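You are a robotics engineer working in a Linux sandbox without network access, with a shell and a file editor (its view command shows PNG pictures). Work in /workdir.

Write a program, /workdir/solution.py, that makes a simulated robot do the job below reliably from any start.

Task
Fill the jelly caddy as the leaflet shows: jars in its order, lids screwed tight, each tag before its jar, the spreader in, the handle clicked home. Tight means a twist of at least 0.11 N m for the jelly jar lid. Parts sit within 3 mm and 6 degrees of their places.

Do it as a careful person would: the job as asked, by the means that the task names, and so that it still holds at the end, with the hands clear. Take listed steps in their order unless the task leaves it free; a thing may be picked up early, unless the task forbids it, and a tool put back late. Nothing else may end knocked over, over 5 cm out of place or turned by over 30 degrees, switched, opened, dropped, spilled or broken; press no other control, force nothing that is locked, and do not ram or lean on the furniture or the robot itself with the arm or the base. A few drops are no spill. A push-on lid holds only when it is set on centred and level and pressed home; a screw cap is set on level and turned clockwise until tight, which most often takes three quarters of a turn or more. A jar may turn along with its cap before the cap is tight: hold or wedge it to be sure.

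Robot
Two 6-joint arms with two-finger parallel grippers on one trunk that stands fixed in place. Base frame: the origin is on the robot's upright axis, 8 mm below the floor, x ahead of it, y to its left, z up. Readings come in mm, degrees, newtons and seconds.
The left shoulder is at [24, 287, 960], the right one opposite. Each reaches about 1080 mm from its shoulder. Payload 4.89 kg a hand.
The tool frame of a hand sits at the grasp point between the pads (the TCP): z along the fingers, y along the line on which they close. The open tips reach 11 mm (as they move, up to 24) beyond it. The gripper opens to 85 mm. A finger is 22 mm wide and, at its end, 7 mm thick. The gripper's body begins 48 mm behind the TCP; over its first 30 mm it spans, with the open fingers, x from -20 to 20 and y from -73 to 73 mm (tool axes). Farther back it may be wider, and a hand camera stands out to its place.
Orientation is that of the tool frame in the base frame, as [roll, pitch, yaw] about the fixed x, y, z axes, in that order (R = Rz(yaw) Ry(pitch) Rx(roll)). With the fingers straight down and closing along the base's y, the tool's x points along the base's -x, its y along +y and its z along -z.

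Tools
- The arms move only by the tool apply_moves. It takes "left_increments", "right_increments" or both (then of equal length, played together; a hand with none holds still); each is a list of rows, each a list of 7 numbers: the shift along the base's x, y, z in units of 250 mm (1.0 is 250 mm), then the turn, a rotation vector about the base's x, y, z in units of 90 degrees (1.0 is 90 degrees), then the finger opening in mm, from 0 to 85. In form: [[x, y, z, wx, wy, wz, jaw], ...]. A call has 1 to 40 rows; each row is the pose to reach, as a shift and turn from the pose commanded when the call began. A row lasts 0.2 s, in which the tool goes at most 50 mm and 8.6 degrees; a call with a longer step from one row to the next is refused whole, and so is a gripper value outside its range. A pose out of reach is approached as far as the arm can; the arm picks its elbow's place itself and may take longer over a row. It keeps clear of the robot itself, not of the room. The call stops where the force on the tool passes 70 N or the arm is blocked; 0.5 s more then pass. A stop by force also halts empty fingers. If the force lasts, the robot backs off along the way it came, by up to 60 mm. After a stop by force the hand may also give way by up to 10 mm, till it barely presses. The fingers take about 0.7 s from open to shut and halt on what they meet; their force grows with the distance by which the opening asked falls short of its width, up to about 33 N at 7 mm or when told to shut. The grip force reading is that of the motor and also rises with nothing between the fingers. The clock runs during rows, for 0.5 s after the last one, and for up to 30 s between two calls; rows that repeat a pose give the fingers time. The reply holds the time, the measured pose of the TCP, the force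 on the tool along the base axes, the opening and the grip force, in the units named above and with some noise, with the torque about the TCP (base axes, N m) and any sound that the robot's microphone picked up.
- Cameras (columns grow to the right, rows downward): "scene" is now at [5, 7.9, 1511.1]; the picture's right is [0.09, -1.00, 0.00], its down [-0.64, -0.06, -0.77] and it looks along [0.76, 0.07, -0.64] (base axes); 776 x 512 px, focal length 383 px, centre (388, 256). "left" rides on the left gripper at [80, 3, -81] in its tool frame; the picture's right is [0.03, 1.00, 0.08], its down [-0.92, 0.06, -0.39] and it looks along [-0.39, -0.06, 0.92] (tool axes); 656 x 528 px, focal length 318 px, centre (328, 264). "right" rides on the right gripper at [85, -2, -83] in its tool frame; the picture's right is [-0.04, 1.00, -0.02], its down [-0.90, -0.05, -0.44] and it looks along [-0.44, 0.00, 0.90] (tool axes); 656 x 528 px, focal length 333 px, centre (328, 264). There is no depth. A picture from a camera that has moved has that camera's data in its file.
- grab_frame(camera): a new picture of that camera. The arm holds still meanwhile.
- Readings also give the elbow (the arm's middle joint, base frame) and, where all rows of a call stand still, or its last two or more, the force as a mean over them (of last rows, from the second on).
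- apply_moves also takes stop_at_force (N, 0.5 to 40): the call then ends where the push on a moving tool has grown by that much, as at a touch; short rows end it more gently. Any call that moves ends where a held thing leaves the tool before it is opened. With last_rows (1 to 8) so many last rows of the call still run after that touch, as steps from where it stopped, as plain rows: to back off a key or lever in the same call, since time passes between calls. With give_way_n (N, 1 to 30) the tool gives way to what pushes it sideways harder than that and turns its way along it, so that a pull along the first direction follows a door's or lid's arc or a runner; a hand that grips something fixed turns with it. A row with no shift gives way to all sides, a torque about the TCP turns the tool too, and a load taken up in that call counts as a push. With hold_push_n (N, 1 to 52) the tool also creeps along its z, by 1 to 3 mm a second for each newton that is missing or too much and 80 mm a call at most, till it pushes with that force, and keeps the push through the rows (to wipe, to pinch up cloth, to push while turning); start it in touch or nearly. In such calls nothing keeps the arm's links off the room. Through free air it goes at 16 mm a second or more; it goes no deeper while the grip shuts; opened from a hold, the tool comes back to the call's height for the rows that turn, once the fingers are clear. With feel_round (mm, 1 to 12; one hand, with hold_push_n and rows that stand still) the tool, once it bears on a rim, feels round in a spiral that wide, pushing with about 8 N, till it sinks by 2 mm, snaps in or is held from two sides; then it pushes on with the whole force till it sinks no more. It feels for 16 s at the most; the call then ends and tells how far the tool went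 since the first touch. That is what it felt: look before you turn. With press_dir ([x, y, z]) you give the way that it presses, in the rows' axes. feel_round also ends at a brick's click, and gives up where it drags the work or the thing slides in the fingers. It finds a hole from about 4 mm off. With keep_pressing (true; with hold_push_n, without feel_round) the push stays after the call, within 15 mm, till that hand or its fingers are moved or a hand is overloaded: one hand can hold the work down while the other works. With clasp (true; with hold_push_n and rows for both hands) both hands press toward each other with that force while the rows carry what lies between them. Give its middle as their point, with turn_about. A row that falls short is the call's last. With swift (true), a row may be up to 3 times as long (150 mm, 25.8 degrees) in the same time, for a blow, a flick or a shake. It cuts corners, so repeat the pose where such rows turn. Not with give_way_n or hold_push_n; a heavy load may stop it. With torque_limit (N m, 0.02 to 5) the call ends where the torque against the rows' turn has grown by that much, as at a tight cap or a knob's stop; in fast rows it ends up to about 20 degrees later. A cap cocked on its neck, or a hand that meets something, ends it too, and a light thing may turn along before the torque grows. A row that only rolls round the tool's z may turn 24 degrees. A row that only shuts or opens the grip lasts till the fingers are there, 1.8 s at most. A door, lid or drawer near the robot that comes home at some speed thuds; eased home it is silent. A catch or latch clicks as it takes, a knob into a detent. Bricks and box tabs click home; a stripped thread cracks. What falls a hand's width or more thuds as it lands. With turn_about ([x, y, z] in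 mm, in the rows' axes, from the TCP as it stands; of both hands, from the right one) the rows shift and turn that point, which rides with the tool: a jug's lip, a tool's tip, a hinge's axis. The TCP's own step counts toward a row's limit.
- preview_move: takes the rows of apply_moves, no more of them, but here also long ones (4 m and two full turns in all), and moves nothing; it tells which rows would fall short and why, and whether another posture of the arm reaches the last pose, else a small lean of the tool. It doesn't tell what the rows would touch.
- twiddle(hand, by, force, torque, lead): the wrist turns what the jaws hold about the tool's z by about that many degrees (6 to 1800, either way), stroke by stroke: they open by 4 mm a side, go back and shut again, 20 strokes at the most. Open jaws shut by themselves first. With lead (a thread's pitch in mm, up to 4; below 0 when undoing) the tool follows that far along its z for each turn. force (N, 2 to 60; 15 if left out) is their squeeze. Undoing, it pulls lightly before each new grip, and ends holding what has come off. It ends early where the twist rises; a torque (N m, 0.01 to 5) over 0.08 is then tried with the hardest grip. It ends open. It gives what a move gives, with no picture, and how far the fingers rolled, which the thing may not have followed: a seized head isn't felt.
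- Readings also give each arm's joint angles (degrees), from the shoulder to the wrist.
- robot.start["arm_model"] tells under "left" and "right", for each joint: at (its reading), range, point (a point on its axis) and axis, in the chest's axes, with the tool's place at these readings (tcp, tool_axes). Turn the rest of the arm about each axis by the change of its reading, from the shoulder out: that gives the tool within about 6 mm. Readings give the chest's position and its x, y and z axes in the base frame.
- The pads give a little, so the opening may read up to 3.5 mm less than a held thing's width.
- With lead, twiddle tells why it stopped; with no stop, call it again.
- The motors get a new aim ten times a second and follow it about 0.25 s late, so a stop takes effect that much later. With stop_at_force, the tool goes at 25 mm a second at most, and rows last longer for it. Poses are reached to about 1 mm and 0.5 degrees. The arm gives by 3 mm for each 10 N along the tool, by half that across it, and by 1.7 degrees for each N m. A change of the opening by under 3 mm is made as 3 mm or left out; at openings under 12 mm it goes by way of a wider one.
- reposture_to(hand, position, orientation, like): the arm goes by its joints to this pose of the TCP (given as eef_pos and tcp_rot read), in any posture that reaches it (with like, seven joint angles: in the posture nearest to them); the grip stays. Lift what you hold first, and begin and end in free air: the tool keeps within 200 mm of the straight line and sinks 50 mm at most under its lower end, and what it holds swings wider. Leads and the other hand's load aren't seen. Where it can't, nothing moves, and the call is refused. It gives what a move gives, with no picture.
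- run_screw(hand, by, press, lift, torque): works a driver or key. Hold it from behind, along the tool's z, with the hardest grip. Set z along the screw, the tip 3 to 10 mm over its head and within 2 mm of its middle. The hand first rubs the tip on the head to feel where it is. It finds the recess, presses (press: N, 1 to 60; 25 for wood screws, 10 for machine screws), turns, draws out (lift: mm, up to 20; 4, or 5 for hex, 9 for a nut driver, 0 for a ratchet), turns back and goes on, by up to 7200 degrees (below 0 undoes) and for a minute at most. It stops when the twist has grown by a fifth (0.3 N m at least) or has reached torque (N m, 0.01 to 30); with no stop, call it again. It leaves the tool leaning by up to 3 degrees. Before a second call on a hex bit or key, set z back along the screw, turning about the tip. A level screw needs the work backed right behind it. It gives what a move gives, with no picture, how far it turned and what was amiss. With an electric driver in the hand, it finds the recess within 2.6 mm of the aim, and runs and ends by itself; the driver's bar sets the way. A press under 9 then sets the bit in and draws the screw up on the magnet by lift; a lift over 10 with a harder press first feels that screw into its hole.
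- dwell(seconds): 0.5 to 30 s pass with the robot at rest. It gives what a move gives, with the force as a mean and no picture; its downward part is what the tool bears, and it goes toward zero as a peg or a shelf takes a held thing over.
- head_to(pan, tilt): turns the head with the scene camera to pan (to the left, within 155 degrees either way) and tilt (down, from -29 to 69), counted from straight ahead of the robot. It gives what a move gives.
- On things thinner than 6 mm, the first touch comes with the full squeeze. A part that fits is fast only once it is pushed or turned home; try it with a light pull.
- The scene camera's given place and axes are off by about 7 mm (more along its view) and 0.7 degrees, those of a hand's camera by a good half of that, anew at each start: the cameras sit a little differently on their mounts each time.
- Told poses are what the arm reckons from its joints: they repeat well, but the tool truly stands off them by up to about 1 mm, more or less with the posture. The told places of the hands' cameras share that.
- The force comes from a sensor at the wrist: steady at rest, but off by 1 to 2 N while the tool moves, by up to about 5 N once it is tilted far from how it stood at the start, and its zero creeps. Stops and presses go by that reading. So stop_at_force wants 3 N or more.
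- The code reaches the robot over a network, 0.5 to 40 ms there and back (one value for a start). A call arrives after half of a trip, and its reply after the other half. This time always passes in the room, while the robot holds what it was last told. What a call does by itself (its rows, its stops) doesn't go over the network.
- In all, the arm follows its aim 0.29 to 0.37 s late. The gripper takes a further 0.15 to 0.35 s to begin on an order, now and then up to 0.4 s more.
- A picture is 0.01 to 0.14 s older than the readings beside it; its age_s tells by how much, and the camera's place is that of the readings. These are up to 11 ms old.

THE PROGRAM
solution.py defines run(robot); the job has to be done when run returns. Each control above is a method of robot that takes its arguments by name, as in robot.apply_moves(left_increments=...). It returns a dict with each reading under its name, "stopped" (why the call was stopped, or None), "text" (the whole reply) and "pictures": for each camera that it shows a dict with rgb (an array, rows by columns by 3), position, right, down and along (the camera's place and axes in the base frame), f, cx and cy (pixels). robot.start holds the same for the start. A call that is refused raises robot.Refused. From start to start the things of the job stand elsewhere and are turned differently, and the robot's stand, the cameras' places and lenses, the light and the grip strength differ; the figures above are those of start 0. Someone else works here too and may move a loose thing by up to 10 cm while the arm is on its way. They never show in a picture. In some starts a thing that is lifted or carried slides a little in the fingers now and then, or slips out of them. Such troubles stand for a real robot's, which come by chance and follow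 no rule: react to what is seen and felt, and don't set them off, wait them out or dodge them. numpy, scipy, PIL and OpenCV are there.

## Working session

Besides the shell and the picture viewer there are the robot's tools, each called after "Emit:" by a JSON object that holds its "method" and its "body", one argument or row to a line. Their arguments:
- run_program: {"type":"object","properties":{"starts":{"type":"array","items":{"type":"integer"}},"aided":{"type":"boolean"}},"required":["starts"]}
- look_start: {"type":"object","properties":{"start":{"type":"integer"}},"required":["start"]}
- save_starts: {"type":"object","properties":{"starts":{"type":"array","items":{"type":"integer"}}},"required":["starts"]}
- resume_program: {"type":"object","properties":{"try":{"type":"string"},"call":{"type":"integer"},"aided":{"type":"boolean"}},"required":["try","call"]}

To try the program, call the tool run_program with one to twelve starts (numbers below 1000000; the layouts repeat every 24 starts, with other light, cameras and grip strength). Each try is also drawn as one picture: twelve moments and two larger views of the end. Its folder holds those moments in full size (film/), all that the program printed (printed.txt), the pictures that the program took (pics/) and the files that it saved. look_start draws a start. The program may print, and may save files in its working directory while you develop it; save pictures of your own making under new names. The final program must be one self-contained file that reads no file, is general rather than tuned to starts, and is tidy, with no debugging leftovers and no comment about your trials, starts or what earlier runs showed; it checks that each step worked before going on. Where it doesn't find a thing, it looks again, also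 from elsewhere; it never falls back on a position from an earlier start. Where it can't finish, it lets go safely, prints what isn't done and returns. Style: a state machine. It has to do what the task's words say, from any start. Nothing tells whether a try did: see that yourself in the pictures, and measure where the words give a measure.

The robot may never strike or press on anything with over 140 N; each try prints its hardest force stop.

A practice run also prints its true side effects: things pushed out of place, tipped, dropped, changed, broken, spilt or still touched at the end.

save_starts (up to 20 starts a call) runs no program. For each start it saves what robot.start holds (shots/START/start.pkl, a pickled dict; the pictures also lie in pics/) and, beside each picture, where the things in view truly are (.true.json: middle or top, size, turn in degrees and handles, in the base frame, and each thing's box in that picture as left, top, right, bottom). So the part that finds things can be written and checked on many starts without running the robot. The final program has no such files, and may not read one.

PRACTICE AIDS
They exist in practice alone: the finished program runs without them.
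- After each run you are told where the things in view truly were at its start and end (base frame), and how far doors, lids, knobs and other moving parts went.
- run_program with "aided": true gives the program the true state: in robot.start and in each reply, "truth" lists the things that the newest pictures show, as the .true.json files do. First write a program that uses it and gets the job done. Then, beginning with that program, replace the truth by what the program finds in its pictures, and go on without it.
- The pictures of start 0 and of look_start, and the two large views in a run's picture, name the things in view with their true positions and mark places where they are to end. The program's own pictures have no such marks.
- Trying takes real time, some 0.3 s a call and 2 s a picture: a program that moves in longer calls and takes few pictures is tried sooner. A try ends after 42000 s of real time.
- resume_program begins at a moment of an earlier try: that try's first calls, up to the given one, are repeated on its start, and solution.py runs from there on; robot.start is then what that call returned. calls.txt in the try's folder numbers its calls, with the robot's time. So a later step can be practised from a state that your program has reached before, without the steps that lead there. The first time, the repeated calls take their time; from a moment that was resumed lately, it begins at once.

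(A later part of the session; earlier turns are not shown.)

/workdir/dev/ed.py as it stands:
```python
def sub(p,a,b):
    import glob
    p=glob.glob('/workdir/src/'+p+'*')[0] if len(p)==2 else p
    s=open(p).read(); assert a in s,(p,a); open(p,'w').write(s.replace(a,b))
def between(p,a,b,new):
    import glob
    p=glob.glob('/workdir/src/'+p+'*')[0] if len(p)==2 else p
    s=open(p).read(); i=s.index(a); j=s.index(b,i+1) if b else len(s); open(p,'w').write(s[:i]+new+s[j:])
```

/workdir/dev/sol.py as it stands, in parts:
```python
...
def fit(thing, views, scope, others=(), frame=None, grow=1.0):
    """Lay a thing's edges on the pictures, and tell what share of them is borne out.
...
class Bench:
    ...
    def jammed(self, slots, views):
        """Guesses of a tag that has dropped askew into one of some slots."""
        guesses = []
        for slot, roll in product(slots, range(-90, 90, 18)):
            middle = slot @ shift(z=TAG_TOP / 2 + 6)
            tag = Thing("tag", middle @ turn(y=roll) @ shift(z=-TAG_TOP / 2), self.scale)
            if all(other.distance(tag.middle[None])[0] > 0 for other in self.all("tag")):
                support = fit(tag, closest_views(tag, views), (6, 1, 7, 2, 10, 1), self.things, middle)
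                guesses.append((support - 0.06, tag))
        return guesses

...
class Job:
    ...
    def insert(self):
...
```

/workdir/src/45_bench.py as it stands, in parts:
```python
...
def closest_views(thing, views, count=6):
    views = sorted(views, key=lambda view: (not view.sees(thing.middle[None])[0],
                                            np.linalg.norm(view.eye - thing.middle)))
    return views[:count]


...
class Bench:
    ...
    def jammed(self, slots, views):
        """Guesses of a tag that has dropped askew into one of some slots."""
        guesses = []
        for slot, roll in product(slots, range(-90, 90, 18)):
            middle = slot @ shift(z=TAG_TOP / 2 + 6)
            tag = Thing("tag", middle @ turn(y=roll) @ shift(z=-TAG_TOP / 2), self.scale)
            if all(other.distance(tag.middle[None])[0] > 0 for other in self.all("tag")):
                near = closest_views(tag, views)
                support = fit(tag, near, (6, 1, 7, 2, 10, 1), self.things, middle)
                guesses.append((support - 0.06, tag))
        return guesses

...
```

```bash
cd /workdir && python3 - <<'E'
import sys; sys.path.insert(0,'dev')
from ed import *
sub('45','''                support = fit(tag, closest_views(tag, views), (6, 1, 7, 2, 10, 1), self.things, middle)
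''','''                near = closest_views(tag, views)
                support = fit(tag, near, (6, 1, 7, 2, 10, 1), self.things, middle)
''')
E
awk 'length>100 {print FILENAME": "FNR}' src/*.py; cat src/60_planner.py
```

```text
# ---------------------------------------------------------------- planning

RISE, BACK = 28.0, 65.0  # how far a part is lifted straight up, and an empty hand drawn back
CARRYING_HEIGHT, LINK_RADIUS = 20.0, 68.0


@dataclass(eq=False)
class Grasp:
    pose: np.ndarray  # of the tool, in the part's frame
    width: float
    cost: float
    final: bool = True  # whether the part can be put into its seat with it

    @property
    def opening(self):
        return self.width + 13

    @property
    def release(self):
        return self.width + 8


def pinch(thing, point, yaw, tilt, width, bite, cost=0.0, aside=0.0, roll=0.0, final=True):
    """A grasp whose finger tips reach by bite beyond a point of the part."""
    width *= thing.scale
    pose = (shift(*np.multiply(point, thing.scale)) @ turn(x=roll) @ turn(z=yaw)
            @ turn(y=180 - tilt) @ shift(aside, 0, bite - tip_length(width)))
    return Grasp(pose, width, cost + slant(thing.pose @ pose), final)


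def slant(tool):
    """The cost of holding the fingers other than straight down."""
    return ((180 - lean_of(tool)) / 35) ** 2


def towing_grasps(caddy):
    """Grasps near the caddy's middle: on a wall between two pockets, or on a jar in one."""
    grasps = [pinch(caddy, (PITCH * k, POCKET_Y, CADDY_TOP), yaw, tilt, POCKET_WALL, 8)
              for k, yaw, tilt in product((-0.5, 0.5), (90, 270), range(-25, 26, 5))]
    for jar in (guest for guest in caddy.guests if guest.kind == "jar"):
        seated = inverse(caddy.pose) @ jar.pose
        grasps += [Grasp(seated @ grasp.pose, grasp.width, grasp.cost + 3 + abs(seated[0, 3]))
                   for grasp in upright_grasps(jar) if grasp.final]
    return grasps


def upright_grasps(thing):
    tilts = range(-60, 61, 10)
    if thing.kind == "tag":
        point = (0, 0, TAG_TOP - 6)
        return [grasp for yaw, tilt in product((0, 180), tilts)
                for grasp in (pinch(thing, point, yaw, tilt, TAG_THICKNESS, 7),
                              pinch(thing, point, yaw + 90, tilt, TAG_LENGTH, 7, cost=3))]
    if thing.kind == "caddy":
        return towing_grasps(thing)
    if thing.kind == "spreader":
        return [pinch(thing, (0, 0, SPREADER_TOP - 9), yaw, tilt, SPREADER_THICKNESS, 8)
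                for yaw, tilt in product((0, 180), tilts)]
    if thing.kind == "jar":
        return ([pinch(thing, (0, 0, JAR_SHOULDER - 4), yaw, tilt, JAR_FLATS, 7)
                 for yaw, tilt in product(range(30, 360, 60), tilts)]
                + [pinch(thing, (0, 0, JAR_TOP - 8), yaw, tilt, 2 * NECK_RADIUS, 1, 4, final=False)
                   for yaw, tilt in product(range(0, 360, 15), tilts)])
    if thing.kind == "lid":
        return [pinch(thing, (0, 0, 2.8 + abs(tilt) / 15), yaw, tilt, 2 * LID_RADIUS, 0,
                      aside=-6 * np.sign(tilt), final=tilt == 0)
                for yaw, tilt in product(range(0, 360, 20), tilts)]
    return [pinch(thing, (0, 0, BAR_HEIGHT), yaw, tilt, 2 * BAR_RADIUS, 11, roll=roll)
            for yaw, tilt, roll in product((0, 180), tilts[3:-3], tilts)]


# Where a part that lies anyhow can be pinched: the headings and the roll of the closing line,
# the width, the points, and whether the pads' very corners will do.
PINCHES = {
    "tag": [((0, 180), 0, TAG_THICKNESS, list(product((-14, 0, 14), [0], (7, 28))), False),
            ((90, 270), 0, TAG_LENGTH, [(0, 0, z) for z in (8, 19, 26)], True),
            ((0, 180), 90, TAG_TOP, [(x, 0, TAG_TOP / 2) for x in (-12, 0, 12)], True)],
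    "spreader": [((0, 180), 0, SPREADER_THICKNESS, [(0, 0, z) for z in (10, 45, 78)], False),
                 ((90, 270), 0, 9.4, [(0, 0, z) for z in (12, 32)], True),
                 ((90, 270), 0, 22.0, [(0, 0, z) for z in (70, 79)], True)],
    "jar": [(range(30, 360, 60), 0, JAR_FLATS, [(0, 0, z) for z in (12, 34)], False),
            (range(0, 360, 15), 0, 2 * NECK_RADIUS, [(0, 0, JAR_TOP - 4)], False)],
    "lid": [(range(0, 360, 20), 0, 2 * LID_RADIUS, [(0, 0, z) for z in (3, LID_TOP - 3)], True)],
}


def all_round_grasps(thing):
    angles = range(-180, 180, 15)
    if thing.kind == "handle":
        return ([pinch(thing, (0, 0, BAR_HEIGHT), yaw, tilt, 2 * BAR_RADIUS, 5, roll=roll)
                 for yaw, tilt, roll in product((0, 180), (-20, 0, 20), angles)]
                + [pinch(thing, (x, 0, 80), yaw, tilt, POST_THICKNESS, 4, 8, final=False)
                   for x, yaw, tilt in product((-MORTISE_X, MORTISE_X), (90, 270), angles)])
    grasps, skin = [], thing.shape.skin * thing.scale
    for yaws, roll, width, points, corners in PINCHES[thing.kind]:
        holds = [(0, 6, 0)] + corners * [(0, 1.1, 1), (-9.9, 1.1, 2), (9.9, 1.1, 2)]
        for yaw, tilt, point, (aside, bite, cost) in product(yaws, angles, points, holds):
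            grasp = pinch(thing, point, yaw, tilt, width, bite, cost, aside, roll)
            if (lean_of(thing.pose @ grasp.pose) > 100
                    and hand_gap(skin, grasp.pose, grasp.width + 3) > 0):
                room = lowest(grasp.pose, finger_solids(round(width))) - KINDS[thing.kind].depth
                grasp.final = room > 2 and thing.kind != "lid" and width != 2 * NECK_RADIUS
                grasps.append(grasp)
    return grasps


def grasps_of(thing):
    grasps = upright_grasps(thing) if lean_of(thing.pose) < 15 else all_round_grasps(thing)
    return sorted(grasps, key=lambda grasp: grasp.cost)


def hand_gap(cloud, tool, opening):
    """How near the hand comes to any of some points (30 at most)."""
    local = (cloud - tool[:3, 3]) @ tool[:3, :3]
    gap = 30.0
    for solids, middle, half, slack in ((finger_solids(round(opening)), -35, (45, 100, 90), 0),
                                        (WRIST_SOLIDS, -180, (135, 80, 135), 8)):
        near = local[(np.abs(local - middle * UP) < half).all(axis=1)]
        gap = min(gap, *(solid.distance(near).min(initial=99) - slack for solid in solids))
    return gap


def load_gap(cloud, load):
    near = cdist([load.middle], cloud)[0] < load.shape.radius + 35
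    return load.distance(cloud[near]).min(initial=30)


def upright_in_reach(arms, caddy, seats, spare):
    """Whether a hand can stand upright over each of some seats, as it must to turn a lid."""
    points = [caddy.outward(seat.spot) + (RISE + tip_length(0)) * UP for seat in seats]
    return all(any(arm.reaches(arm.pointing(point), spare) for arm in arms) for point in points)


def cheapest_lanes(tolls):
    """The cheapest way through rows of tolls, from the middle lane back to the middle lane."""
    lanes = np.arange(tolls.shape[1])
    changes, middle = np.abs(lanes - lanes[:, None]), len(lanes) // 2
    lengths = np.where(changes < 5, np.hypot(2, changes), np.inf)
    totals, choices = np.where(lanes == middle, 0, np.inf), []
    for row in tolls[1:]:
        options = totals + lengths * row[:, None]
        totals = options.min(axis=1)
        choices.append(options.argmin(axis=1))
    way = [middle]
    for choice in reversed(choices):
        way.append(choice[way[-1]])
    return way[::-1]


@dataclass
class Move:
    """One pick and place."""

    arm: Arm
    thing: Thing
    grasp: Grasp
    goal: np.ndarray
    cost: float
    seat: Seat = None


class Planner:
    """Finds grasps and ways among the things as they stand now, with one of them set apart."""

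    def __init__(self, bench, thing=None):
        self.bench, self.thing, self.strains = bench, thing, {}
        self.cloud = np.concatenate([other.skin for other in bench.things if other is not thing])

    def gap(self, arm, tool, opening, hold=None):
        """How near the arm, its hand and a held thing come to anything else (30 at most)."""
        spine, table = arm.spine(tool), self.bench.table
        gaps = [hand_gap(self.cloud, tool, opening),
                max(hand_gap(self.bench.clutter, tool, opening) - 8, 1.6),
                min(cdist(spine, self.cloud).min(), spine[:, 2].min() - table) - LINK_RADIUS,
                5 * (lowest(tool, finger_solids(round(opening))) - table),
                lowest(tool, WRIST_SOLIDS) - table - 8]
        if hold is not None:
            load = self.thing.at(tool @ hold)
            gaps += [load_gap(self.cloud, load), max(load_gap(self.bench.clutter, load), 1.6)]
        return min(gaps)

    def strain(self, arm, pose, grasp, opening):
        """How awkward it is to take or leave the thing at a pose; infinite where it can't be."""
        tool = pose @ grasp.pose
        case = arm, opening, (tool.round(2) + 0.0).tobytes()
        if case not in self.strains:
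            self.strains[case] = self.try_out(arm, tool, inverse(grasp.pose), opening)
        return self.strains[case]

    def try_out(self, arm, tool, held, opening):
        raised = shift(z=RISE) @ tool
        if lean_of(tool) < 85 or not (arm.reaches(tool, 2) and arm.reaches(raised, 2)):
            return np.inf
        stations = [(tool @ shift(z=-back), None) for back in np.linspace(0, BACK, 4)]
        stations += [(arm.drawn_in(shift(z=up) @ raised @ shift(z=-back)), held)
                     for up, back in ((0, 0), (0, BACK), (50, BACK), (100, BACK))]
        gap = np.inf
        for station, hold in stations:
            gap = min(gap, self.gap(arm, station, opening, hold))
            if gap < 1.5:
                return np.inf
        stretch, roll, _ = arm.posture(raised)
        return 10 / gap + (roll / 150) ** 2 + 15 / (LONGEST_STRETCH + 5 - stretch)

    def takers(self, arms):
        """The grasps by which the thing can be taken where it is."""
        return (grasp for grasp in grasps_of(self.thing) if any(
            np.isfinite(self.strain(arm, self.thing.pose, grasp, grasp.opening)) for arm in arms))

    def best_move(self, arms, start, goals, grasps):
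        """The easiest way to bring the thing from one pose to any of some others in one go."""
        best, bound = None, np.inf
        for grasp, arm in product(grasps, arms):
            if grasp.cost > bound:
                break
            taking = grasp.cost + self.strain(arm, start, grasp, grasp.opening)
            for goal in goals if taking < bound else ():
                cost = taking + slant(goal @ grasp.pose)
                cost += self.strain(arm, goal, grasp, grasp.release) if cost < bound else 0
                if cost < bound:
                    best, bound = Move(arm, self.thing, grasp, goal, cost), cost - 0.2
        return best

    def free_spots(self, arms, rest):
        """Some places for the thing on the bare table, the roomiest and handiest first."""
        bench, thing, places = self.bench, self.thing, []
        ground = prism(bench.ground, -1e4, 1e4)
        obstacles = KDTree(np.r_[self.cloud, bench.clutter][:, :2])
        resting = thing.resting(turn(*rest), bench.table)
        outline = thing.shape.skin[::len(thing.shape.skin) // 60 + 1] * thing.scale
        for yaw in range(0, 360, 45) if any(rest) else range(0, KINDS[thing.kind].symmetry, 30):
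            spots = []
            for spot in bench.grid(0, 35):
                pose = shift(*spot) @ turn(z=yaw) @ resting
                points = carry(pose, outline)
                room = obstacles.query(points[:, :2])[0].min()
                if room > 25 and ground.distance(points).max() < 10:
                    spans = cdist([pose[:3, 3]], [arm.base for arm in arms])
                    spots.append((2 * spans.mean() - 6 * min(room, 80), pose))
            spots.sort(key=lambda spot: spot[0])
            places += [(rank, cost, pose) for rank, (cost, pose) in enumerate(spots[::3])]
        return [pose for *_, pose in sorted(places, key=lambda place: place[:2])[:80]]

    def seat_poses(self, seat):
        """The poses in which the thing can be seated; a lid needs room for the hand to turn."""
        poses = self.thing.alike(self.bench.caddy.frame(*seat.spot))
        if seat.kind == "lid":
            grasp = grasps_of(self.thing.at(poses[0]))[0]
            if min(hand_gap(self.cloud, pose @ grasp.pose, grasp.release) for pose in poses) < 1.5:
                return []
        return poses

    def move_to_seat(self, arms, seat, start=None):
        thing = self.thing if start is None else self.thing.at(start)
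        grasps = [grasp for grasp in grasps_of(thing) if grasp.final]
        move = self.best_move(arms, thing.pose, self.seat_poses(seat), grasps)
        if move:
            move.seat = seat
        return move

    def stopovers(self, arms, seat, rest, suits):
        """Moves that leave the thing on the table in a rest, with what would follow priced in."""
        thing, grasps, sure = self.thing, list(self.takers(arms)), 0
        firsts = (self.best_move(arms, thing.pose, thing.alike(spot), grasps)
                  for spot in self.free_spots(arms, rest))
        for first in islice((move for move in firsts if move and suits(move.goal)), 30):
            second = self.move_to_seat(arms, seat, first.goal)
            nearer, lean = (thing.pose - first.goal)[0, 3], lean_of(first.goal)
            first.cost += second.cost if second else 90 + lean + 20 * first.goal[0, 2] - nearer / 20
            if second or nearer > 40 or max(lean, lean_of(thing.pose)) > 10:
                yield first
            sure += bool(second)
            if sure == 3:
                break

    def move_to_stopover(self, arms, seat, suits=lambda pose: True):
        """A move to a spot on the table from which the thing's seat is easier to reach."""
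        rests = KINDS[seat.kind].rests[:1 if lean_of(self.thing.pose) < 15 else None]
        moves = [move for rest in rests for move in self.stopovers(arms, seat, rest, suits)]
        return min(moves, key=lambda move: move.cost, default=None)

    def unhindered(self, arms, seat):
        """Whether the hand can get at the thing, and at its seat."""
        goals = self.seat_poses(seat)[:1]
        return any(self.takers(arms)) and any(
            grasp.final and np.isfinite(self.strain(arm, goal, grasp, grasp.release))
            for goal in goals for grasp, arm in product(grasps_of(self.thing.at(goal)), arms))

    def move_aside(self, arms, seat, wanted, its_seat):
        """A move that takes the thing out of a wanted part's way, if it is in the way."""
        def frees(pose):
            home, self.thing.pose = self.thing.pose, pose
            planner = Planner(self.bench, wanted)
            self.thing.pose = home
            return planner.unhindered(arms, its_seat)

        return self.move_to_stopover(arms, seat, frees) if frees(shift(z=-1000)) else None

    def move_into_reach(self, arms, seats):
        """A move that slides the caddy no farther than it takes to turn the lids in some seats."""
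        bench, caddy = self.bench, self.bench.caddy
        skins = [thing.skin for thing in bench.things if thing not in (caddy, *caddy.guests)]
        rest = np.concatenate([*skins, bench.clutter[bench.clutter[:, 2] > bench.table + 40]])
        for step in sorted(product(range(-120, 1, 4), range(-60, 61, 4)), key=np.linalg.norm):
            way = [shift(*np.multiply(step, part / 4)) @ caddy.pose for part in range(1, 5)]
            if (upright_in_reach(arms, caddy.at(way[-1]), seats, 6)
                    and all(load_gap(rest, caddy.at(pose)) > 4 for pose in way)):
                break
        else:
            return None
        for grasp, arm in product(grasps_of(caddy), arms):
            tool = caddy.pose @ grasp.pose
            gaps = [self.gap(arm, tool @ shift(z=-back), grasp.opening)
                    for back in np.linspace(0, BACK, 4)]
            gaps += [hand_gap(rest, pose @ grasp.pose, grasp.opening) for pose in way]
            if arm.reaches(tool, 2) and min(gaps) > 1:
                return Move(arm, caddy, grasp, way[-1], np.linalg.norm(step))
        return None

    def place_to_leave(self, arm, grasp):
        """A pose on or just over the table at which the hand can let go of the thing."""
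        spots = [spot for rest in KINDS[self.thing.kind].rests
                 for spot in self.free_spots([arm], rest)]
        goals = (shift(z=rise) @ goal for rise, spot in product((0, 7, 14, 21), spots)
                 for goal in self.thing.alike(spot))
        return next((goal for goal in goals
                     if np.isfinite(self.strain(arm, goal, grasp, grasp.release))), None)

    def through(self, arm, stops, hold=None):
        """The rows that lead through some stops, and the gap at each."""
        rows = arm.chain(stops, 35 if hold is None else 22)[1:] + stops[-1:]
        return rows, np.array([self.gap(arm, row, max(arm.jaw, arm.opening), hold) for row in rows])

    def route(self, arm, goal, hold=None):
        """Poses that take an arm up, across and down to a goal."""
        back, routes = shift(z=0 if hold is None else -BACK), []
        ends = [arm.drawn_in(tool @ back) for tool in (arm.aim, goal)]
        hang = max(tool[2, 3] - lowest(tool, finger_solids(0) + WRIST_SOLIDS) for tool in ends)
        if hold is not None:
            hang = max(tool[2, 3] - lowest(tool @ hold, self.thing.shape.solids) for tool in ends)
        base = self.bench.table + hang + (150 if hold is None else 75)
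        for inward, extra in product((0, 90), (0, 35, 70, 130)):
            tops = [arm.drawn_in(shift(-inward, 0, max(base + extra - tool[2, 3], 0)) @ tool)
                    for tool in ends]
            rows, gaps = self.through(arm, [arm.aim, ends[0], *tops, ends[1], goal], hold)
            if gaps.min() >= min(20, gaps[0] - 0.5, gaps[-1] - 0.5):
                return rows
            routes.append((np.exp(-gaps / 5).sum(), gaps.min(), rows))
        _, gap, rows = min(routes, key=lambda route: route[0])
        if gap < 0:
            raise Trouble("there is no free way for the hand")
        return rows

    def relief(self, margin):
        """A function that tells how high all things stand at some spots, grown by a margin."""
        cloud = np.r_[self.cloud, self.bench.clutter]
        corner = cloud[:, :2].min(axis=0) - 40
        cells = np.rint((cloud[:, :2] - corner) / 2).astype(int)
        heights = np.zeros(cells.max(axis=0) + 20, np.float32)
        np.maximum.at(heights, tuple(cells.T), cloud[:, 2] + margin)
        disc = cv2.getStructuringElement(cv2.MORPH_ELLIPSE, (margin + 1, margin + 1))
        heights = cv2.dilate(heights.T, disc)
        return lambda spots: sample(heights, (spots[..., :2] - corner) / 2)

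    def lifts(self, arm, line, load, asides):
        """How far the hand and its load have to rise to pass, all along a line and beside it."""
        hand = finger_solids(round(arm.opening)) + WRIST_SOLIDS
        body = np.concatenate([load.skin, *(solid.skin(9) for solid in hand)])
        reliefs = [self.relief(margin) for margin in (8, 12, 14)]
        lifts = np.zeros((len(line), len(asides)))
        for k, pose in enumerate(line[1:-1], 1):
            points = carry(pose, body) + asides[:, None]
            relief = reliefs[min(k, len(line) - 1 - k, len(reliefs)) - 1]
            floor = np.maximum(relief(points), self.bench.table + CARRYING_HEIGHT)
            lifts[k] = (floor - points[..., 2]).max(axis=1)
        return lifts

    def low_route(self, arm, goal, hold):
        """Poses that carry the thing round what is in the way and low over the bare table,
        where a fall does least harm; None if there is no such way."""
        line, load = [arm.aim, *arm.line(arm.aim, goal, 16)], self.thing.at(hold)
        asides = np.outer(range(-144, 145, 8), unit(np.cross(UP, (goal - arm.aim)[:3, 3])))
        ground, others = prism(self.bench.ground, -1e4, 1e4), KDTree(self.cloud[:, :2])
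        hazards = []
        for pose, lifts in zip(line, self.lifts(arm, line, load, asides)):
            middles = carry(pose, load.middle) + asides
            fall = carry(pose, load.skin)[:, 2].min() + lifts - self.bench.table
            crowding = np.clip(2.5 - others.query(middles[:, :2])[0] / 20, 0, 1)
            overhang = np.clip(ground.distance(middles) / 20, 0, 3)
            within = [arm.reaches(shift(*step) @ pose) for step in asides + np.outer(lifts, UP)]
            hazards.append(np.where(within, 1, 100) + (fall / 50) ** 2 + 2 * (crowding + overhang))
        lanes = cheapest_lanes(np.array(hazards))
        line = arm.chain([shift(*asides[lane]) @ pose for lane, pose in zip(lanes, line)], 17)
        steps = np.arange(len(line))
        lifts = self.lifts(arm, line, load, np.zeros((1, 3)))
        ramps = (lifts - 8 * np.abs(steps - steps[:, None])).max(axis=0)
        stops = [shift(z=rise) @ pose for rise, pose in zip(ramps, line)]
        rows, gaps = self.through(arm, [arm.aim, *stops, goal], hold)
        return rows if gaps.min() > 1.5 else None

    def lookout(self, arm, worker, seat):
        """A pose from which the free arm sees the seat, and how the held thing may have slid."""
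        thing, point = self.thing, self.bench.caddy.outward(seat.spot)
        busy = np.r_[worker.spine(worker.pose), carry(worker.pose, HAND_SPINE)]
        foot = thing.skin[thing.shape.skin[:, 2] < 25]
        best, best_merit = None, 0.0
        for yaw, tilt, distance in product(range(-15, 106, 15), (25, 45, 60), (250, 320, 400)):
            tool = arm.watching(point, -arm.sign * yaw, tilt, distance + thing.shape.radius / 2)
            spine = np.r_[arm.spine(tool), carry(tool, HAND_SPINE)]
            if not arm.reaches(tool, 10) or cdist(spine, busy).min() < 2 * LINK_RADIUS + 75:
                continue
            eye = carry(tool, arm.camera[:3, 3])
            hidden = np.any([other.hides(foot, eye) for other in self.bench.things], axis=0)
            merit = (0.1 + abs(unit(point - eye) @ worker.pose[:3, 1])) * (1.4 - hidden.mean())
            if merit / distance > best_merit and self.gap(arm, tool, WIDE_OPEN) > 20:
                best, best_merit = tool, merit / distance
        return best
```

```bash
cd /workdir && cat dev/build.py dev/spy.py dev/watch.py dev/t22.py dev/tools.py dev/lg.sh; ls; ls tries 2>/dev/null | tail -30
```

```text
import glob,sys
src=''.join(open(f).read() for f in sorted(glob.glob('/workdir/src/*.py')))
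open('/workdir/dev/sol.py','w').write(src)
open('/workdir/solution.py','w').write(src+''.join('\n\n'+open(f).read() for f in sys.argv[1:]))
import pickle as _pk, builtins as _bi, time as _tm
_out = open('out.txt', 'w')
np.set_printoptions(precision=2, suppress=True, linewidth=200)
def log(*a): _bi.print(*a, file=_out, flush=True)
class Spy:
    def __init__(s, robot):
        s.robot, s.start, s.n, s.last, s.pics, s.tag = robot, robot.start, 0, robot.start, [], ''
        s.Refused = robot.Refused; s.truth = robot.start.get('truth')
        s.f = open('pics.pkl', 'wb'); _pk.dump(s.slim(robot.start), s.f)
    def slim(s, r):
        r = dict(r); r['pictures'] = {c: {k: v for k, v in p.items() if k != 'rgb'} for c, p in (r.get('pictures') or {}).items()}; return r
    def __getattr__(s, name):
        def call(**kw):
            s.n += 1
            r = getattr(s.robot, name)(**kw)
            if name == 'grab_frame':
                s.truth = r.get('truth')
                q = s.slim(r); q.update(side=kw['camera'], n=s.n, tag=s.tag, read={k: v for k, v in s.last.items() if k not in ('truth', 'pictures', 'text')})
                _pk.dump(q, s.f); s.f.flush()
            elif 'time' in r: s.last = r
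            return r
        return call
import traceback as _tb
_J = []
def _fit(thing, views, scope, *a, _f=fit, **k):
    before = thing.pose; r = _f(thing, views, scope, *a, **k)
    tag = _J[0].robot.tag
    if tag not in ('survey', 'find_caddy', 'calibrate') and (tuple(scope) != (4, 4, 2, 0, 0, 1) or r < .45):
        log(f'      fit {thing} n={len(views)} {r:.2f}', untwist(inverse(before) @ thing.pose))
        if thing.kind not in ('caddy', 'leaflet') or r < .5:
            ims = []
            for v in views[:3]:
                im = cv2.resize(np.clip(v.rgb, 0, 255).astype(np.uint8), None, fx=2, fy=2, interpolation=cv2.INTER_CUBIC)
                others = [*_J[0].bench.things, thing]
                for t, c in ((_J[0].caddy, (255, 255, 255)), (thing, (0, 255, 255))):
                    for q in np.round(Trace(t, v, 2, others).pixels * 2).astype(int): im[q[1]:q[1] + 2, q[0]:q[0] + 2] = c
                if thing.shape.radius < 80:
                    c = v.project(thing.middle) * 2; im = cv2.getRectSubPix(im, (480, 400), (float(c[0]), float(c[1])))
                ims.append(im[::-1, ::-1, ::-1])
            h = min(i.shape[0] for i in ims)
            cv2.imwrite(f'f{_J[0].robot.n:04d}_{tag}_{thing.kind}.jpg', np.hstack([i[:h] for i in ims]))
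    return r
fit = _fit
def _note(self, reply, _f=Arm.note):
    _f(self, reply)
    if _J:
        extra = [l for l in reply['text'].split('\n') if not l.startswith(('left_', 'right_', 'time', 'chest', 'head', 'truth')) and 'joints allow' not in l]
        log(f'    {_J[0].robot.n} {self.side[0]}', self.pose[:3, 3].round(1), f'r{self.posture(self.pose)[1]:.0f} w{self.opening}', 'F', self.force, 'T', self.torque.round(2), ' '.join(extra).replace('; the commanded pose is now the measured one', '')[:200])
Arm.note = _note
def _wrap(name):
    f = getattr(Job, name)
    def g(self):
        m0 = self.move; self.robot.tag = name; t0 = _tm.process_time()
        log(f'  {name.upper()} @{self.robot.n} t={self.robot.last["time"]:.0f}')
        _dump(self, name)
        try: r = f(self)
        except Exception as e:
            log('!! TROUBLE', name, self.robot.n, repr(e))
            if not isinstance(e, Trouble): log(_tb.format_exc())
            if name in ('survey', 'choose'): self.troubles += _IMPATIENCE
            raise
        if name == 'survey':
            for t in self.bench.things: log('      ', t, t.pose[:3, 3].round(1), round(yaw_of(t.pose)), round(lean_of(t.pose)))
        if name == 'choose' and r == State.OVERLOOK:
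            m = self.move; log(f'== {self.robot.n} {m.thing} {m.thing.middle.round()} {m.arm.side} tilt {180 - lean_of(m.grasp.pose):.0f} w{m.grasp.width:.0f} cost {m.cost:.1f} ->', m.seat or 'stopover', m.goal[:3, 3].round(), f'{_tm.process_time() - t0:.0f}s')
        if name == 'let_go': log('   => in', m0.thing, 'offers', self.offers, 'turned', round(self.seat.turned))
        return r
    setattr(Job, name, g)
_IMPATIENCE = 6
import sys as _sys, types as _ty, zlib as _zl, base64 as _b64
_m = _sys.modules['sol'] = _ty.ModuleType('sol')
for _c in (Thing, Bench, Seat, Move, Grasp, Arm, Job, State):
    _c.__module__ = 'sol'; setattr(_m, _c.__name__, _c)
Spy.__reduce__ = lambda s: (int, ())
_sf = open('states.pkl', 'wb')
def _dump(j, name):
    for a in j.arms: a.reply = {k: v for k, v in a.reply.items() if k != 'pictures'}
    _pk.dump((j.robot.n, name, _zl.compress(_pk.dumps(j))), _sf); _sf.flush()
for _s in State: _wrap(_s.name.lower())
_RESUME = None
def run(robot):
    spy = Spy(robot); state = State.FIND_CADDY
    if _RESUME:
        spy.n, name, blob = _RESUME; j = _pk.loads(_zl.decompress(_b64.b64decode(blob))); state = State[name.upper()]
        j.robot = spy; spy.last = j.arms[0].reply
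        for a in j.arms: a.robot = spy
        _patch(j)
    else: j = Job(spy)
    _J.append(j); j.run(state); log('END', j.robot.n, 'troubles', j.troubles, f'cpu {_tm.process_time():.0f}')
"""replay whole surveys, compare with truth"""
from tools import *
import time
for a in sys.argv[1:]:
    run,n=a.split(':'); S=states(run); n=[s[0] for s in S if s[1]=='survey'][-1] if n=='e' else int(n)
    J,views=job_at(run,n,'survey'); end=[s[0] for s in S if s[0]>J.n][0]; V=views(J.n,end,['survey']); B=J.bench; B.stocked=len(B.ground)>0
    old={t:t.pose for t in B.things}; t0=time.time(); B.take_stock(V)
    print(a,J.n,'missing',B.missing(),[f'{t} moved {apart(old[t],t.pose)[0]:.1f}' for t in B.things if t in old and apart(old[t],t.pose)[0]>1.5 and t not in B.caddy.guests],[f'NEW {t} {t.middle.round()} l{lean_of(t.pose):.0f}' for t in B.things if t not in old],'undone',len(J.undone()),f'{time.time()-t0:.0f}s')
import pickle,sys,glob
sys.path.insert(0,'/workdir/dev')
from sol import *
import sol
from sheet import sheet
np.set_printoptions(precision=2,suppress=True,linewidth=170)
def tool_of(rd,side):
    T=np.eye(4); T[:3,3]=rd[side+'_eef_pos']; T[:3,:3]=Rotation.from_euler('xyz',rd[side+'_tcp_rot'],degrees=True).as_matrix(); return T
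def overlay(view,things,zoom=3,size=None,centre=None,others=(),grow=1):
    im=np.clip(view.rgb,0,255).astype(np.uint8); o=np.zeros(2)
    if size:
        c=np.round(view.project(things[0].middle if centre is None else centre)); size=(size,size) if np.isscalar(size) else size
        o=c-np.array(size)//2; im=cv2.warpAffine(im,np.float32([[1,0,-o[0]],[0,1,-o[1]]]),size)
    im=cv2.resize(im,None,fx=zoom,fy=zoom,interpolation=cv2.INTER_CUBIC)
    for t in things:
        for p in Trace(t,view,2,[x for x in others if x is not t],grow).pixels:
            q=np.round((p-o+.5)*zoom-.5).astype(int)
            if 0<=q[0]<im.shape[1] and 0<=q[1]<im.shape[0]: im[q[1]:q[1]+1+(zoom>2.5),q[0]:q[0]+1+(zoom>2.5)]=(0,255,255)
    return im[::-1,::-1].copy() if view.hands else im
FLAVOURS=tuple(HUES)
KIND={'jar':'jar','lid':'lid','tag':'tag','caddy':'caddy','spreader':'spreader','handle':'handle','holder':'holder'}
def from_truth(t,s):
    return Thing(KIND[t['name'].split()[-1]],shift(*t['centre'][:2],t['foot_top_z'][0])@turn(z=t['yaw']),s,t['name'].split()[0] if t['name'].split()[0] in FLAVOURS else '')
from PIL import Image
def load(d):
    """records of a run made under Spy, with rgb from its pics folder"""
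    d=d if d.startswith('/') else '/workdir/runs/'+d
    f=open(d+'/pics.pkl','rb'); start=pickle.load(f); R=[]
    try:
        while True: R.append(pickle.load(f))
    except EOFError: pass
    files=[p for p in sorted(glob.glob(d+'/pics/*.png'),key=lambda p:int(p.split('/')[-1].split('_')[0]))]
    for r,p in zip(R,files[-len(R):]): 
        assert p.endswith(r['side']+'.png'); r['file']=p
    return start,R
def view_of(r,mounts):
    s=r['side']; p=dict(r['pictures'][s],rgb=np.array(Image.open(r['file']).convert('RGB')))
    v=View(p,mounts[s]) if s=='scene' else View(p,mounts[s],[(tool_of(r["read"],s),finger_solids(round(r["read"][s+"_gripper_width"])))])
    v.rec=r; return v
def truths(R):
    out={}
    for r in R:
        for t in r['truth'] or []: out[(t['name'],tuple(np.round(np.array(t['centre'])/3)))]=t
    return list(out.values())
S8=(24,1,2,3,28,5,6,7,8,9,10,11)
def calibrated(s,tags=('survey','cal')):
    st,R=load(f'008_start{s}'); M,pose,sc=pickle.load(open(f'/workdir/runs/008_start{s}/cal.pkl','rb'))
    return [view_of(r,M) for r in R if r['tag'] in tags],Thing('caddy',pose,sc),view_of(R[0],M),truths(R)
def fake_arms(st):
    class R: pass
    R.start=dict(st); R.start['pictures']={k:dict(p,rgb=np.zeros((8,8,3))) for k,p in st['pictures'].items()}
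    return [Arm(R,'right'),Arm(R,'left')]
def bench_at(run,n):
    d=pickle.load(open(f'/workdir/runs/{run}/bench{n}.pkl','rb')); T=[Thing(*t) for t in d['things']]
    B=Bench([t for t in T if t.kind=='caddy'][0],[t for t in T if t.kind=='leaflet'][0]); B.table=d['table']; B.clutter=d['clutter']; B.ground=d['ground']
    for t in sorted(T,key=lambda t:t.kind!='holder'):
        if t.kind not in('caddy','leaflet'): B.add(t)
    st,R=load(run); M=dict(d['mounts'],scene=np.eye(4))
    return B,[view_of(r,M) for r in [r for r in R if r['n']<=n and r['tag']=='survey'][-12:]],st,R,M
def spy_fit(kind,least=.3):
    f0=sol.fit; t0=sol.tint_of
    def f1(t,*a,**k):
        r=f0(t,*a,**k)
        if t.kind==kind and r>least: print('  ',t.kind,t.middle.round(),round(lean_of(t.pose)),round(r,2))
        return r
    def t1(t,*a):
        r=t0(t,*a)
        if t.kind==kind: print('    tint',t.middle.round(),hue_of(r).round(),np.linalg.norm(r).round(2))
        return r
    sol.fit=f1; sol.tint_of=t1
import zlib
from resume import states
def job_at(run,n,name=None):
    """the job as saved at (or first after) call n, and a function for its views"""
    s=[s for s in states(run) if s[0]>=n and name in(None,s[1])][0]; J=pickle.loads(zlib.decompress(s[2])); J.n=s[0]
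    st,R=load(run); M=dict({a.side:a.mount for a in J.arms},scene=np.eye(4))
    return J,lambda lo,hi,tags=None:[view_of(r,M) for r in R if lo<=r['n']<=hi and (not tags or r['tag'] in tags)]
def plain_view(run,name,arm,opening,beside=()):
    """a view from a run made without Spy; arm from a dev run of the same start"""
    import json
    p=json.load(open(f'/workdir/runs/{run}/pics/{name}.json')); p['rgb']=np.array(Image.open(f'/workdir/runs/{run}/pics/{name}.png').convert('RGB'))
    v=View(p,arm.mount); v.tool=v.told@inverse(arm.camera); v.hands=[(v.tool,finger_solids(opening)),*beside]; return v
sed -E 's/(left|right) joints allow[^]]*\]//g; s/; the commanded pose is now the measured one//; s/ \((left|right) hand\)//; s/  +/ /g; s/\[ /[/g; s/ \]/]/g' /workdir/runs/$1/out.txt
cache
dev
pics
runs
shots
solution.py
src
start0
v
```

```bash
cd /workdir/dev && export OMP_NUM_THREADS=1 && sed -i 's/B.stocked=len(B.ground)>0/B.stocked=len(B.ground)>0; B.suspects=getattr(B,"suspects",[])/' t22.py && ls ../runs | tail -30 && bash lg.sh 024_start15 | grep -E "^==|TROUBLE|SURVEY|END" | head -40; time python3 t22.py 024_start15:172
```

```text
015_start75
015_start76
015_start77
015_start79
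015_start80
016_start74
017_start50
018_start72
019_start100
019_start101
019_start78
019_start81
019_start82
019_start83
019_start96
019_start99
020_start100
021_start99
022_start99
023_start12
023_start13
023_start14
023_start15
023_start16
023_start17
024_start13
024_start15
024_start16
025_start16
026_start13
 SURVEY @35 t=116
== 68 the grape tag [782. -211. 752.] right tilt 0 w5 cost 2.9 -> the grape tag [829. -11. 736.] 2s
== 88 the cherry tag [746. -146. 752.] left tilt 0 w5 cost 3.1 -> the cherry tag [827. 56. 736.] 2s
== 109 the mint tag [737. -204. 752.] left tilt 10 w5 cost 4.5 -> the mint tag [817. 258. 736.] 2s
== 139 the peach tag [790. -153. 752.] left tilt 10 w5 cost 4.6 -> the peach tag [824. 124. 736.] 1s
== 159 the lemon tag [728. -263. 752.] left tilt 20 w44 cost 7.2 -> the lemon tag [821. 191. 736.] 1s
!! TROUBLE carry 169 Trouble('the left arm did not arrive: stopped in row 10: the held thing left the tool')
 SURVEY @172 t=468
!! TROUBLE survey 230 Trouble('not all found: tag')
 SURVEY @230 t=588
== 287 the peach jar [779. 430. 759.] left tilt 0 w46 cost 1.4 -> the peach jar [781. 123. 736.] 4s
== 307 the grape jar [659. 88. 759.] right tilt 0 w46 cost 1.5 -> the grape jar [787. -12. 736.] 5s
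== 328 the mint jar [781. 540. 759.] left tilt 0 w46 cost 1.5 -> the mint jar [775. 257. 736.] 3s
!! TROUBLE grasp 336 Trouble('the fingers missed the mint jar')
 SURVEY @339 t=896
!! TROUBLE survey 397 Trouble('not all found: tag')
 SURVEY @397 t=1012
!! TROUBLE survey 454 Trouble('not all found: tag')
END 455 troubles 23 cpu 325
024_start15:172 172 missing [] [] ['NEW the lemon tag [821. 191. 759.] l22'] undone 13 70s
real	1m12.016s
user	1m10.630s
sys	0m2.288s
```

```bash
cd /workdir && cat src/50_arm.py src/30_vision.py
```

```text
# ---------------------------------------------------------------- one arm

WIDE_OPEN = 85.0
LONGEST_ROW = 48.0, 8.3
STIFFNESS = 2.0  # newtons for each mm that the arm gives
LONGEST_STRETCH, ROLL_LIMIT = 809.0, 168.0
UPPER_ARM, FOREARM, WRIST_OFFSET, WRIST_LINK, TOOL_LENGTH = 425.0, 392.0, 134.0, 100.0, 242.1


class Arm:
    """An arm with its gripper and camera."""

    def __init__(self, robot, side):
        self.robot, self.side = robot, side
        self.sign = 1 if side == "left" else -1
        start = robot.start
        self.base = np.add(start["chest position"], start["arm_model"][side]["point"][0])
        self.mount = np.eye(4)
        self.heard = set()
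        self.note(start)
        self.aim, self.jaw = self.pose, min(self.opening, WIDE_OPEN)
        self.camera = inverse(self.pose) @ View(start["pictures"][side], self.mount).told

    def note(self, reply):
        self.reply = reply
        self.heard.update(sound for sound in ("snap", "click") if sound in reply["text"])
        self.pose = shift(*reply[f"{self.side}_eef_pos"])
        self.pose[:3, :3] = Rotation.from_euler("xyz", reply[f"{self.side}_tcp_rot"],
                                                degrees=True).as_matrix()
        self.opening = reply[f"{self.side}_gripper_width"]
        self.force = np.array(reply[f"{self.side}_wrist_force"])
        self.torque = np.array(reply[f"{self.side}_torque"])

    @property
    def roll(self):
        return self.posture(self.aim)[1]

    def wrist(self, pose):
        """For a tool pose: the wrist's three joints from the tool on, as seen from the base."""
        along = pose[:3, 2]
        last = pose[:3, 3] - TOOL_LENGTH * along - self.base
        radius = max(np.hypot(last[0], last[1]), WRIST_OFFSET)
        swing = np.arctan2(last[1], last[0]) + self.sign * np.arcsin(WRIST_OFFSET / radius)
        cos, sin = np.cos(swing), np.sin(swing)
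        link = np.array([-along[2] * cos, -along[2] * sin, along[0] * cos + along[1] * sin])
        middle = last - WRIST_LINK * unit(link)
        return last, middle, middle + self.sign * WRIST_OFFSET * np.array([-sin, cos, 0])

    def posture(self, pose):
        """For a tool pose: the span from shoulder to wrist, the last joint's angle, and the
        sine of the tool's lean out of the arm's plane."""
        last, middle, first = self.wrist(pose)
        x, y, _ = (last - middle) @ pose[:3, :3]
        return (np.linalg.norm(first), np.degrees(np.arctan2(y, -x)),
                abs((first - middle) @ pose[:3, 2]) / WRIST_OFFSET)

    def spine(self, pose):
        """Points along the middle of the wrist and the forearm."""
        last, middle, first = self.wrist(pose)
        span = np.linalg.norm(first)
        ahead = (span ** 2 + UPPER_ARM ** 2 - FOREARM ** 2) / (2 * span)
        above = np.sqrt(max(UPPER_ARM ** 2 - ahead ** 2, 0))
        elbow = ahead * unit(first) + above * unit(np.cross(np.cross(first, UP), first))
        return self.base + np.r_[[last, middle], np.linspace(first, elbow, 5)]

    def reaches(self, pose, spare=0.0):
        stretch, roll, lean = self.posture(pose)
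        return (260 < stretch < LONGEST_STRETCH - spare and abs(roll) < ROLL_LIMIT - spare
                and lean < 0.85)

    def rolled(self, pose, roll):
        """The pose turned about the tool's axis so that the last joint stands at roll."""
        return pose @ turn(z=roll - self.posture(pose)[1])

    def drawn_in(self, pose, spare=0.0):
        """The pose, moved level toward the shoulder as far as the reach demands."""
        inward = unit((self.base - pose[:3, 3]) * [1, 1, 0])
        for _ in range(8):
            excess = self.posture(pose)[0] - LONGEST_STRETCH + spare
            if excess < 0:
                break
            pose = shift(*(inward * (excess + 0.5))) @ pose
        return pose

    def pointing(self, position, yaw=0.0, tilt=0.0):
        """A tool pose with the fingers down, or tilted toward the heading yaw."""
        return shift(*position) @ turn(z=yaw) @ turn(y=180 - tilt)

    def watching(self, point, yaw, tilt, distance):
        """A tool pose from which the camera has a point in view, clear of the fingers."""
        spot = self.camera[:3, 3] + distance * unit(np.array([-0.17, 0, 1]))
        return self.pointing(point, yaw, tilt) @ shift(*-spot)

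    def line(self, start, goal, step):
        """Poses from start to goal, with the wrist turning the way that its joint allows."""
        first, last = self.posture(start)[1], self.posture(goal)[1]
        axis = np.cross(start[:3, 2], goal[:3, 2])
        swing = np.degrees(np.arctan2(np.linalg.norm(axis), start[:3, 2] @ goal[:3, 2]))
        way = goal[:3, 3] - start[:3, 3]
        length = np.linalg.norm(way)
        turning = np.hypot(abs(last - first) + length / 7, swing)
        count = int(max(length / step, turning / 7.5)) + 1
        poses = [start]
        for part in np.arange(1, count + 1) / count:
            pose = turn(*(unit(axis) * swing * part)) @ start
            pose[:3, 3] = start[:3, 3] + way * part
            pose = self.rolled(self.drawn_in(pose), first + (last - first) * part)
            rows = int(np.max(np.divide(apart(poses[-1], pose), LONGEST_ROW))) + 1
            leg = untwist(inverse(poses[-1]) @ pose)
            poses += [poses[-1] @ twist(leg * row / rows) for row in range(1, rows + 1)]
        return poses[1:]

    def chain(self, stops, step):
        """Poses along the lines that join some stops, from the first stop on."""
        legs = [leg for leg in zip(stops, stops[1:]) if max(apart(*leg)) > 0.1]
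        return stops[:1] + [pose for leg in legs for pose in self.line(*leg, step)]

    def play(self, poses, **options):
        """Send poses as rows; tells why the move was stopped, if it was."""
        for first in range(0, len(poses), 40):
            batch, rows = poses[first:first + 40], []
            for pose in batch:
                rotation = Rotation.from_matrix(pose[:3, :3] @ self.aim[:3, :3].T)
                row = np.r_[(pose - self.aim)[:3, 3] / 250, rotation.as_rotvec(degrees=True) / 90,
                            self.jaw]
                rows.append(row.tolist())
            self.note(self.robot.apply_moves(**{f"{self.side}_increments": rows}, **options))
            self.aim = self.commanded(batch[-1], options.get("hold_push_n", 0))
            if self.reply["stopped"]:
                return self.reply["stopped"]
        return None

    def commanded(self, asked, push):
        """The pose from which the next rows count."""
        error = untwist(inverse(asked) @ self.pose)
        if push and not self.reply["stopped"]:
            return shift(z=-push / STIFFNESS) @ self.pose
        if self.reply["stopped"] or np.abs(error).max() > 4:
            return self.pose
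        if np.linalg.norm(self.force) > 6:
            return asked
        return asked @ twist(error * (1.0 if np.abs(error).max() > 1.6 else 0.3))

    def follow(self, poses):
        stopped = self.play(poses)
        if stopped or apart(self.pose, poses[-1])[0] > 10:
            raise Trouble(f"the {self.side} arm did not arrive: {stopped or 'it fell short'}")

    def move(self, goal, step=12.0, **options):
        return self.play([*self.line(self.aim, goal, step), self.drawn_in(goal)], **options)

    def steer(self, goal, step=12.0, **options):
        """Move by as much as the measured pose is off the goal."""
        return self.move(goal @ inverse(self.pose) @ self.aim, step, **options)

    def grip(self, opening):
        self.jaw = opening
        self.play([self.aim])

    def look(self, *beside):
        """A new picture, with the other arms that may show in it."""
        hands = [(self.pose, finger_solids(round(self.opening)))]
        hands += [(arm.pose, finger_solids(round(arm.opening)) + WRIST_SOLIDS) for arm in beside]
        picture = self.robot.grab_frame(camera=self.side)["pictures"][self.side]
        return View(picture, self.mount, hands)


# ---------------------------------------------------------------- pictures

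OPPONENT = np.array([[0.35, 0.35, 0.35], [0.71, -0.71, 0.0], [0.41, 0.41, -0.82]], np.float32)


class View:
    """One picture with its camera.

    mount corrects the told camera pose and is shared by all views of that camera; hands are
    the poses and solids of the grippers that may be in the picture.
    """

    def __init__(self, picture, mount, hands=()):
        self.rgb = cv2.GaussianBlur(picture["rgb"].astype(np.float32), (0, 0), 0.6)
        pixels = self.rgb[::4, ::4].reshape(-1, 3)
        light = pixels.min(axis=1)
        self.grey = np.median(chroma(pixels[light >= np.median(light)]), axis=0)
        self.told = np.eye(4)
        axes = np.array([picture["right"], picture["down"], picture["along"]]).T
        self.told[:3, :3] = Rotation.from_matrix(axes).as_matrix()
        self.told[:3, 3] = picture["position"]
        self.focal = picture["f"]
        self.centre = np.array([picture["cx"], picture["cy"]]) - 0.5
        self.size = np.array(self.rgb.shape[1::-1])
        self.mount, self.hands = mount, hands

    @property
    def pose(self):
        return self.told @ self.mount

    @property
    def eye(self):
        return self.pose[:3, 3]

    def project(self, points, pose=None):
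        pose = self.pose if pose is None else pose
        local = (points - pose[:3, 3]) @ pose[:3, :3]
        return self.centre + self.focal * local[..., :2] / np.maximum(local[..., 2:], 5.0)

    def inside(self, pixels, border=3):
        return ((pixels > border) & (pixels < self.size - 1 - border)).all(axis=-1)

    def sees(self, points, others=(), grow=1.0):
        """Which points lie in the picture, hidden neither by the fingers nor by other things."""
        seen, eye = self.inside(self.project(points)), self.eye
        for tool, solids in self.hands:
            local, local_eye = carry(inverse(tool), points), carry(inverse(tool), eye)
            for solid in solids:
                seen[seen] = ~solid.hides(local[seen], local_eye, grow)
        sight = unit(points - eye)
        for other in others:
            passing = np.linalg.norm(np.cross(sight, other.middle - eye), axis=1)
            near = seen & (passing < 1.1 * other.shape.radius + 3)
            if near.any():
                seen[near] = ~other.hides(points[near], eye, grow)
        return seen

    def colours(self, points):
        return sample(self.rgb, self.project(points))

    def tints(self, points):
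        return chroma(self.colours(points)) - self.grey


def chroma(rgb):
    return np.log(rgb + 12) @ OPPONENT[1:].T


def sample(image, pixels):
    """The image's values at an array of pixel positions."""
    flat = pixels.reshape(-1, 2).astype(np.float32)
    padded = np.resize(flat, (len(flat) // 1024 + 1, 1024, 2))
    values = cv2.remap(image, padded, None, cv2.INTER_LINEAR, borderMode=cv2.BORDER_REPLICATE)
    channels = image.shape[2:]
    return values.reshape(-1, *channels)[:len(flat)].reshape(*pixels.shape[:-1], *channels)


class Trace:
    """The contrast across a thing's edges in one view, to a reach (pixels) on either side."""

    STEP = 0.5

    def __init__(self, thing, view, reach, others=(), grow=1.0):
        shape, others = thing.shape, [other for other in others if other is not thing]
        chosen = shape.shown(thing.inward(view.eye))
        chosen[chosen] = view.sees(thing.outward(shape.points[chosen]), others, grow)
        self.view, self.local = view, shape.points[chosen]
        self.points = thing.outward(self.local)
        self.pixels = view.project(self.points)
        along = view.project(thing.outward(self.local + 0.1 * shape.tangents[chosen])) - self.pixels
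        depth = (self.points - view.eye) @ view.pose[:3, 2]
        self.weight = np.minimum(np.linalg.norm(along, axis=1) * depth / (0.07 * view.focal), 1)
        along = unit(along)
        self.across = along[:, ::-1] * [-1, 1]
        count = int(reach / self.STEP)
        self.offsets = np.arange(-count, count + 1) * self.STEP
        wide = np.arange(-count - 2, count + 3)[:, None] * self.STEP
        lines = self.pixels[:, None] + wide * self.across[:, None]
        colour = sum(sample(view.rgb, lines + k * along[:, None]) for k in (-1.3, 0, 1.3)) / 3
        change = (colour[:, 4:] - colour[:, :-4]) @ OPPONENT.T
        change[shape.dark[chosen, None] & (change[..., 0] < 0)] = 0
        light = gaussian_filter1d(colour.max(axis=2), 12, axis=1, mode="nearest")[:, 2:-2]
        self.contrast = np.linalg.norm(change, axis=2) / (light + 25)

    def slopes(self, frame):
        """Pixels that each point moves across its edge for a unit of each twist in a frame."""
        local = carry(inverse(frame), self.points)
        moved = [self.view.project(carry(frame @ twist(step), local)) for step in np.eye(6) * 0.01]
        return ((np.array(moved) - self.pixels) * self.across).sum(axis=2).T * 100

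    def peaks(self, spread):
        """The offset of the likeliest edge at each point, and how clear it is (0 to 1)."""
        before, here, after = self.contrast[:, :-2], self.contrast[:, 1:-1], self.contrast[:, 2:]
        nearness = np.exp(-0.5 * (self.offsets[1:-1] / spread) ** 2)
        merit = np.sqrt(here) * nearness * ((here >= before) & (here > after))
        best = np.arange(len(here)), merit.argmax(axis=1)
        bend = np.minimum(before[best] - 2 * here[best] + after[best], -1e-9)
        fine = np.clip(0.5 * (before[best] - after[best]) / bend, -0.5, 0.5) * self.STEP
        return self.offsets[1:-1][best[1]] + fine, clarity(here[best]) * (merit[best] > 0)


def clarity(contrast):
    return contrast ** 2 / (contrast ** 2 + 0.06 ** 2)


def best_step(traces, frame, scope):
    """Search the twists within a scope for the one that lays most edges on contrast."""
    slopes = np.concatenate([trace.slopes(frame) for trace in traces]) / Trace.STEP
    merit = np.concatenate([trace.weight[:, None] * trace.contrast / (trace.contrast + 0.12)
                            for trace in traces])
    thin = len(merit) // 500 + 1
    slopes, merit = slopes[::thin], np.pad(merit[::thin], ((0, 0), (1, 1)))
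    rows, last = np.arange(len(merit)), merit.shape[1] - 1
    dice = np.random.default_rng(0)
    steps = np.r_[np.zeros((1, 6)), dice.uniform(-1, 1, (3000, 6))]
    width = 0.8 * len(steps) ** (-1 / np.count_nonzero(scope))
    span = np.sqrt(((slopes * scope) ** 2).sum(axis=1).mean())
    for _ in range(7):
        slack = 0.5 * width * span
        soft = gaussian_filter1d(maximum_filter1d(merit, int(slack) * 2 + 1), max(slack / 2, 0.5))
        columns = np.clip(np.rint((steps * scope) @ slopes.T + last / 2), 0, last).astype(int)
        scores = soft[rows, columns].mean(axis=1) * (1 - 0.02 * (steps ** 2).sum(axis=1))
        elite = steps[np.argsort(-scores)[:25]]
        steps = np.r_[elite, np.repeat(elite, 40, axis=0) + dice.normal(0, width, (1000, 6))]
        steps, width = np.clip(steps, -1, 1) * (scope > 0), width * 0.62
    return elite[0] * scope


def fit(thing, views, scope, others=(), frame=None, grow=1.0):
    """Lay a thing's edges on the pictures, and tell what share of them is borne out.

    scope bounds the shifts and turns, in a frame that is upright at the thing unless given.
    """
    scope = np.array(scope, float)
    frame = shift(*thing.middle) if frame is None else frame
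    nearest = min(np.linalg.norm(view.eye - thing.middle) for view in views)
    travel = np.linalg.norm(scope[:3]) + np.radians(scope[3:].max()) * thing.shape.radius
    reach = np.clip(travel * views[0].focal / nearest, 4, 70)
    traces = [Trace(part, view, reach, others, grow)
              for part in (thing, *thing.guests) for view in views]
    if sum(len(trace.points) for trace in traces) < 15:
        return 0.0
    step, start = best_step(traces, frame, scope), inverse(frame) @ thing.pose
    stiffness = np.diag(1 / np.maximum(scope, 1e-3) ** 2)
    for spread in (2.0, 1.4, 1.0, 1.0):
        thing.move_to(frame @ twist(step) @ start)
        traces = [Trace(thing, view, 4, others, grow) for view in views]
        slopes = np.concatenate([trace.slopes(frame @ shift(*step[:3])) for trace in traces])
        offsets, clear = np.concatenate([trace.peaks(spread) for trace in traces], axis=1)
        weight, change = np.concatenate([trace.weight for trace in traces]), np.zeros(6)
        for _ in range(6):
            trust = weight * clear / (1 + ((offsets - slopes @ change) / (0.4 * spread)) ** 2)
            change = np.linalg.solve((slopes.T * trust) @ slopes + stiffness,
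                                     (slopes.T * trust) @ offsets - stiffness @ step)
        step = step + change
    thing.move_to(frame @ twist(step) @ start)
    borne = clear * np.exp(-0.5 * (offsets - slopes @ change) ** 2)
    return float(weight @ borne / (weight.sum() + 5))
```

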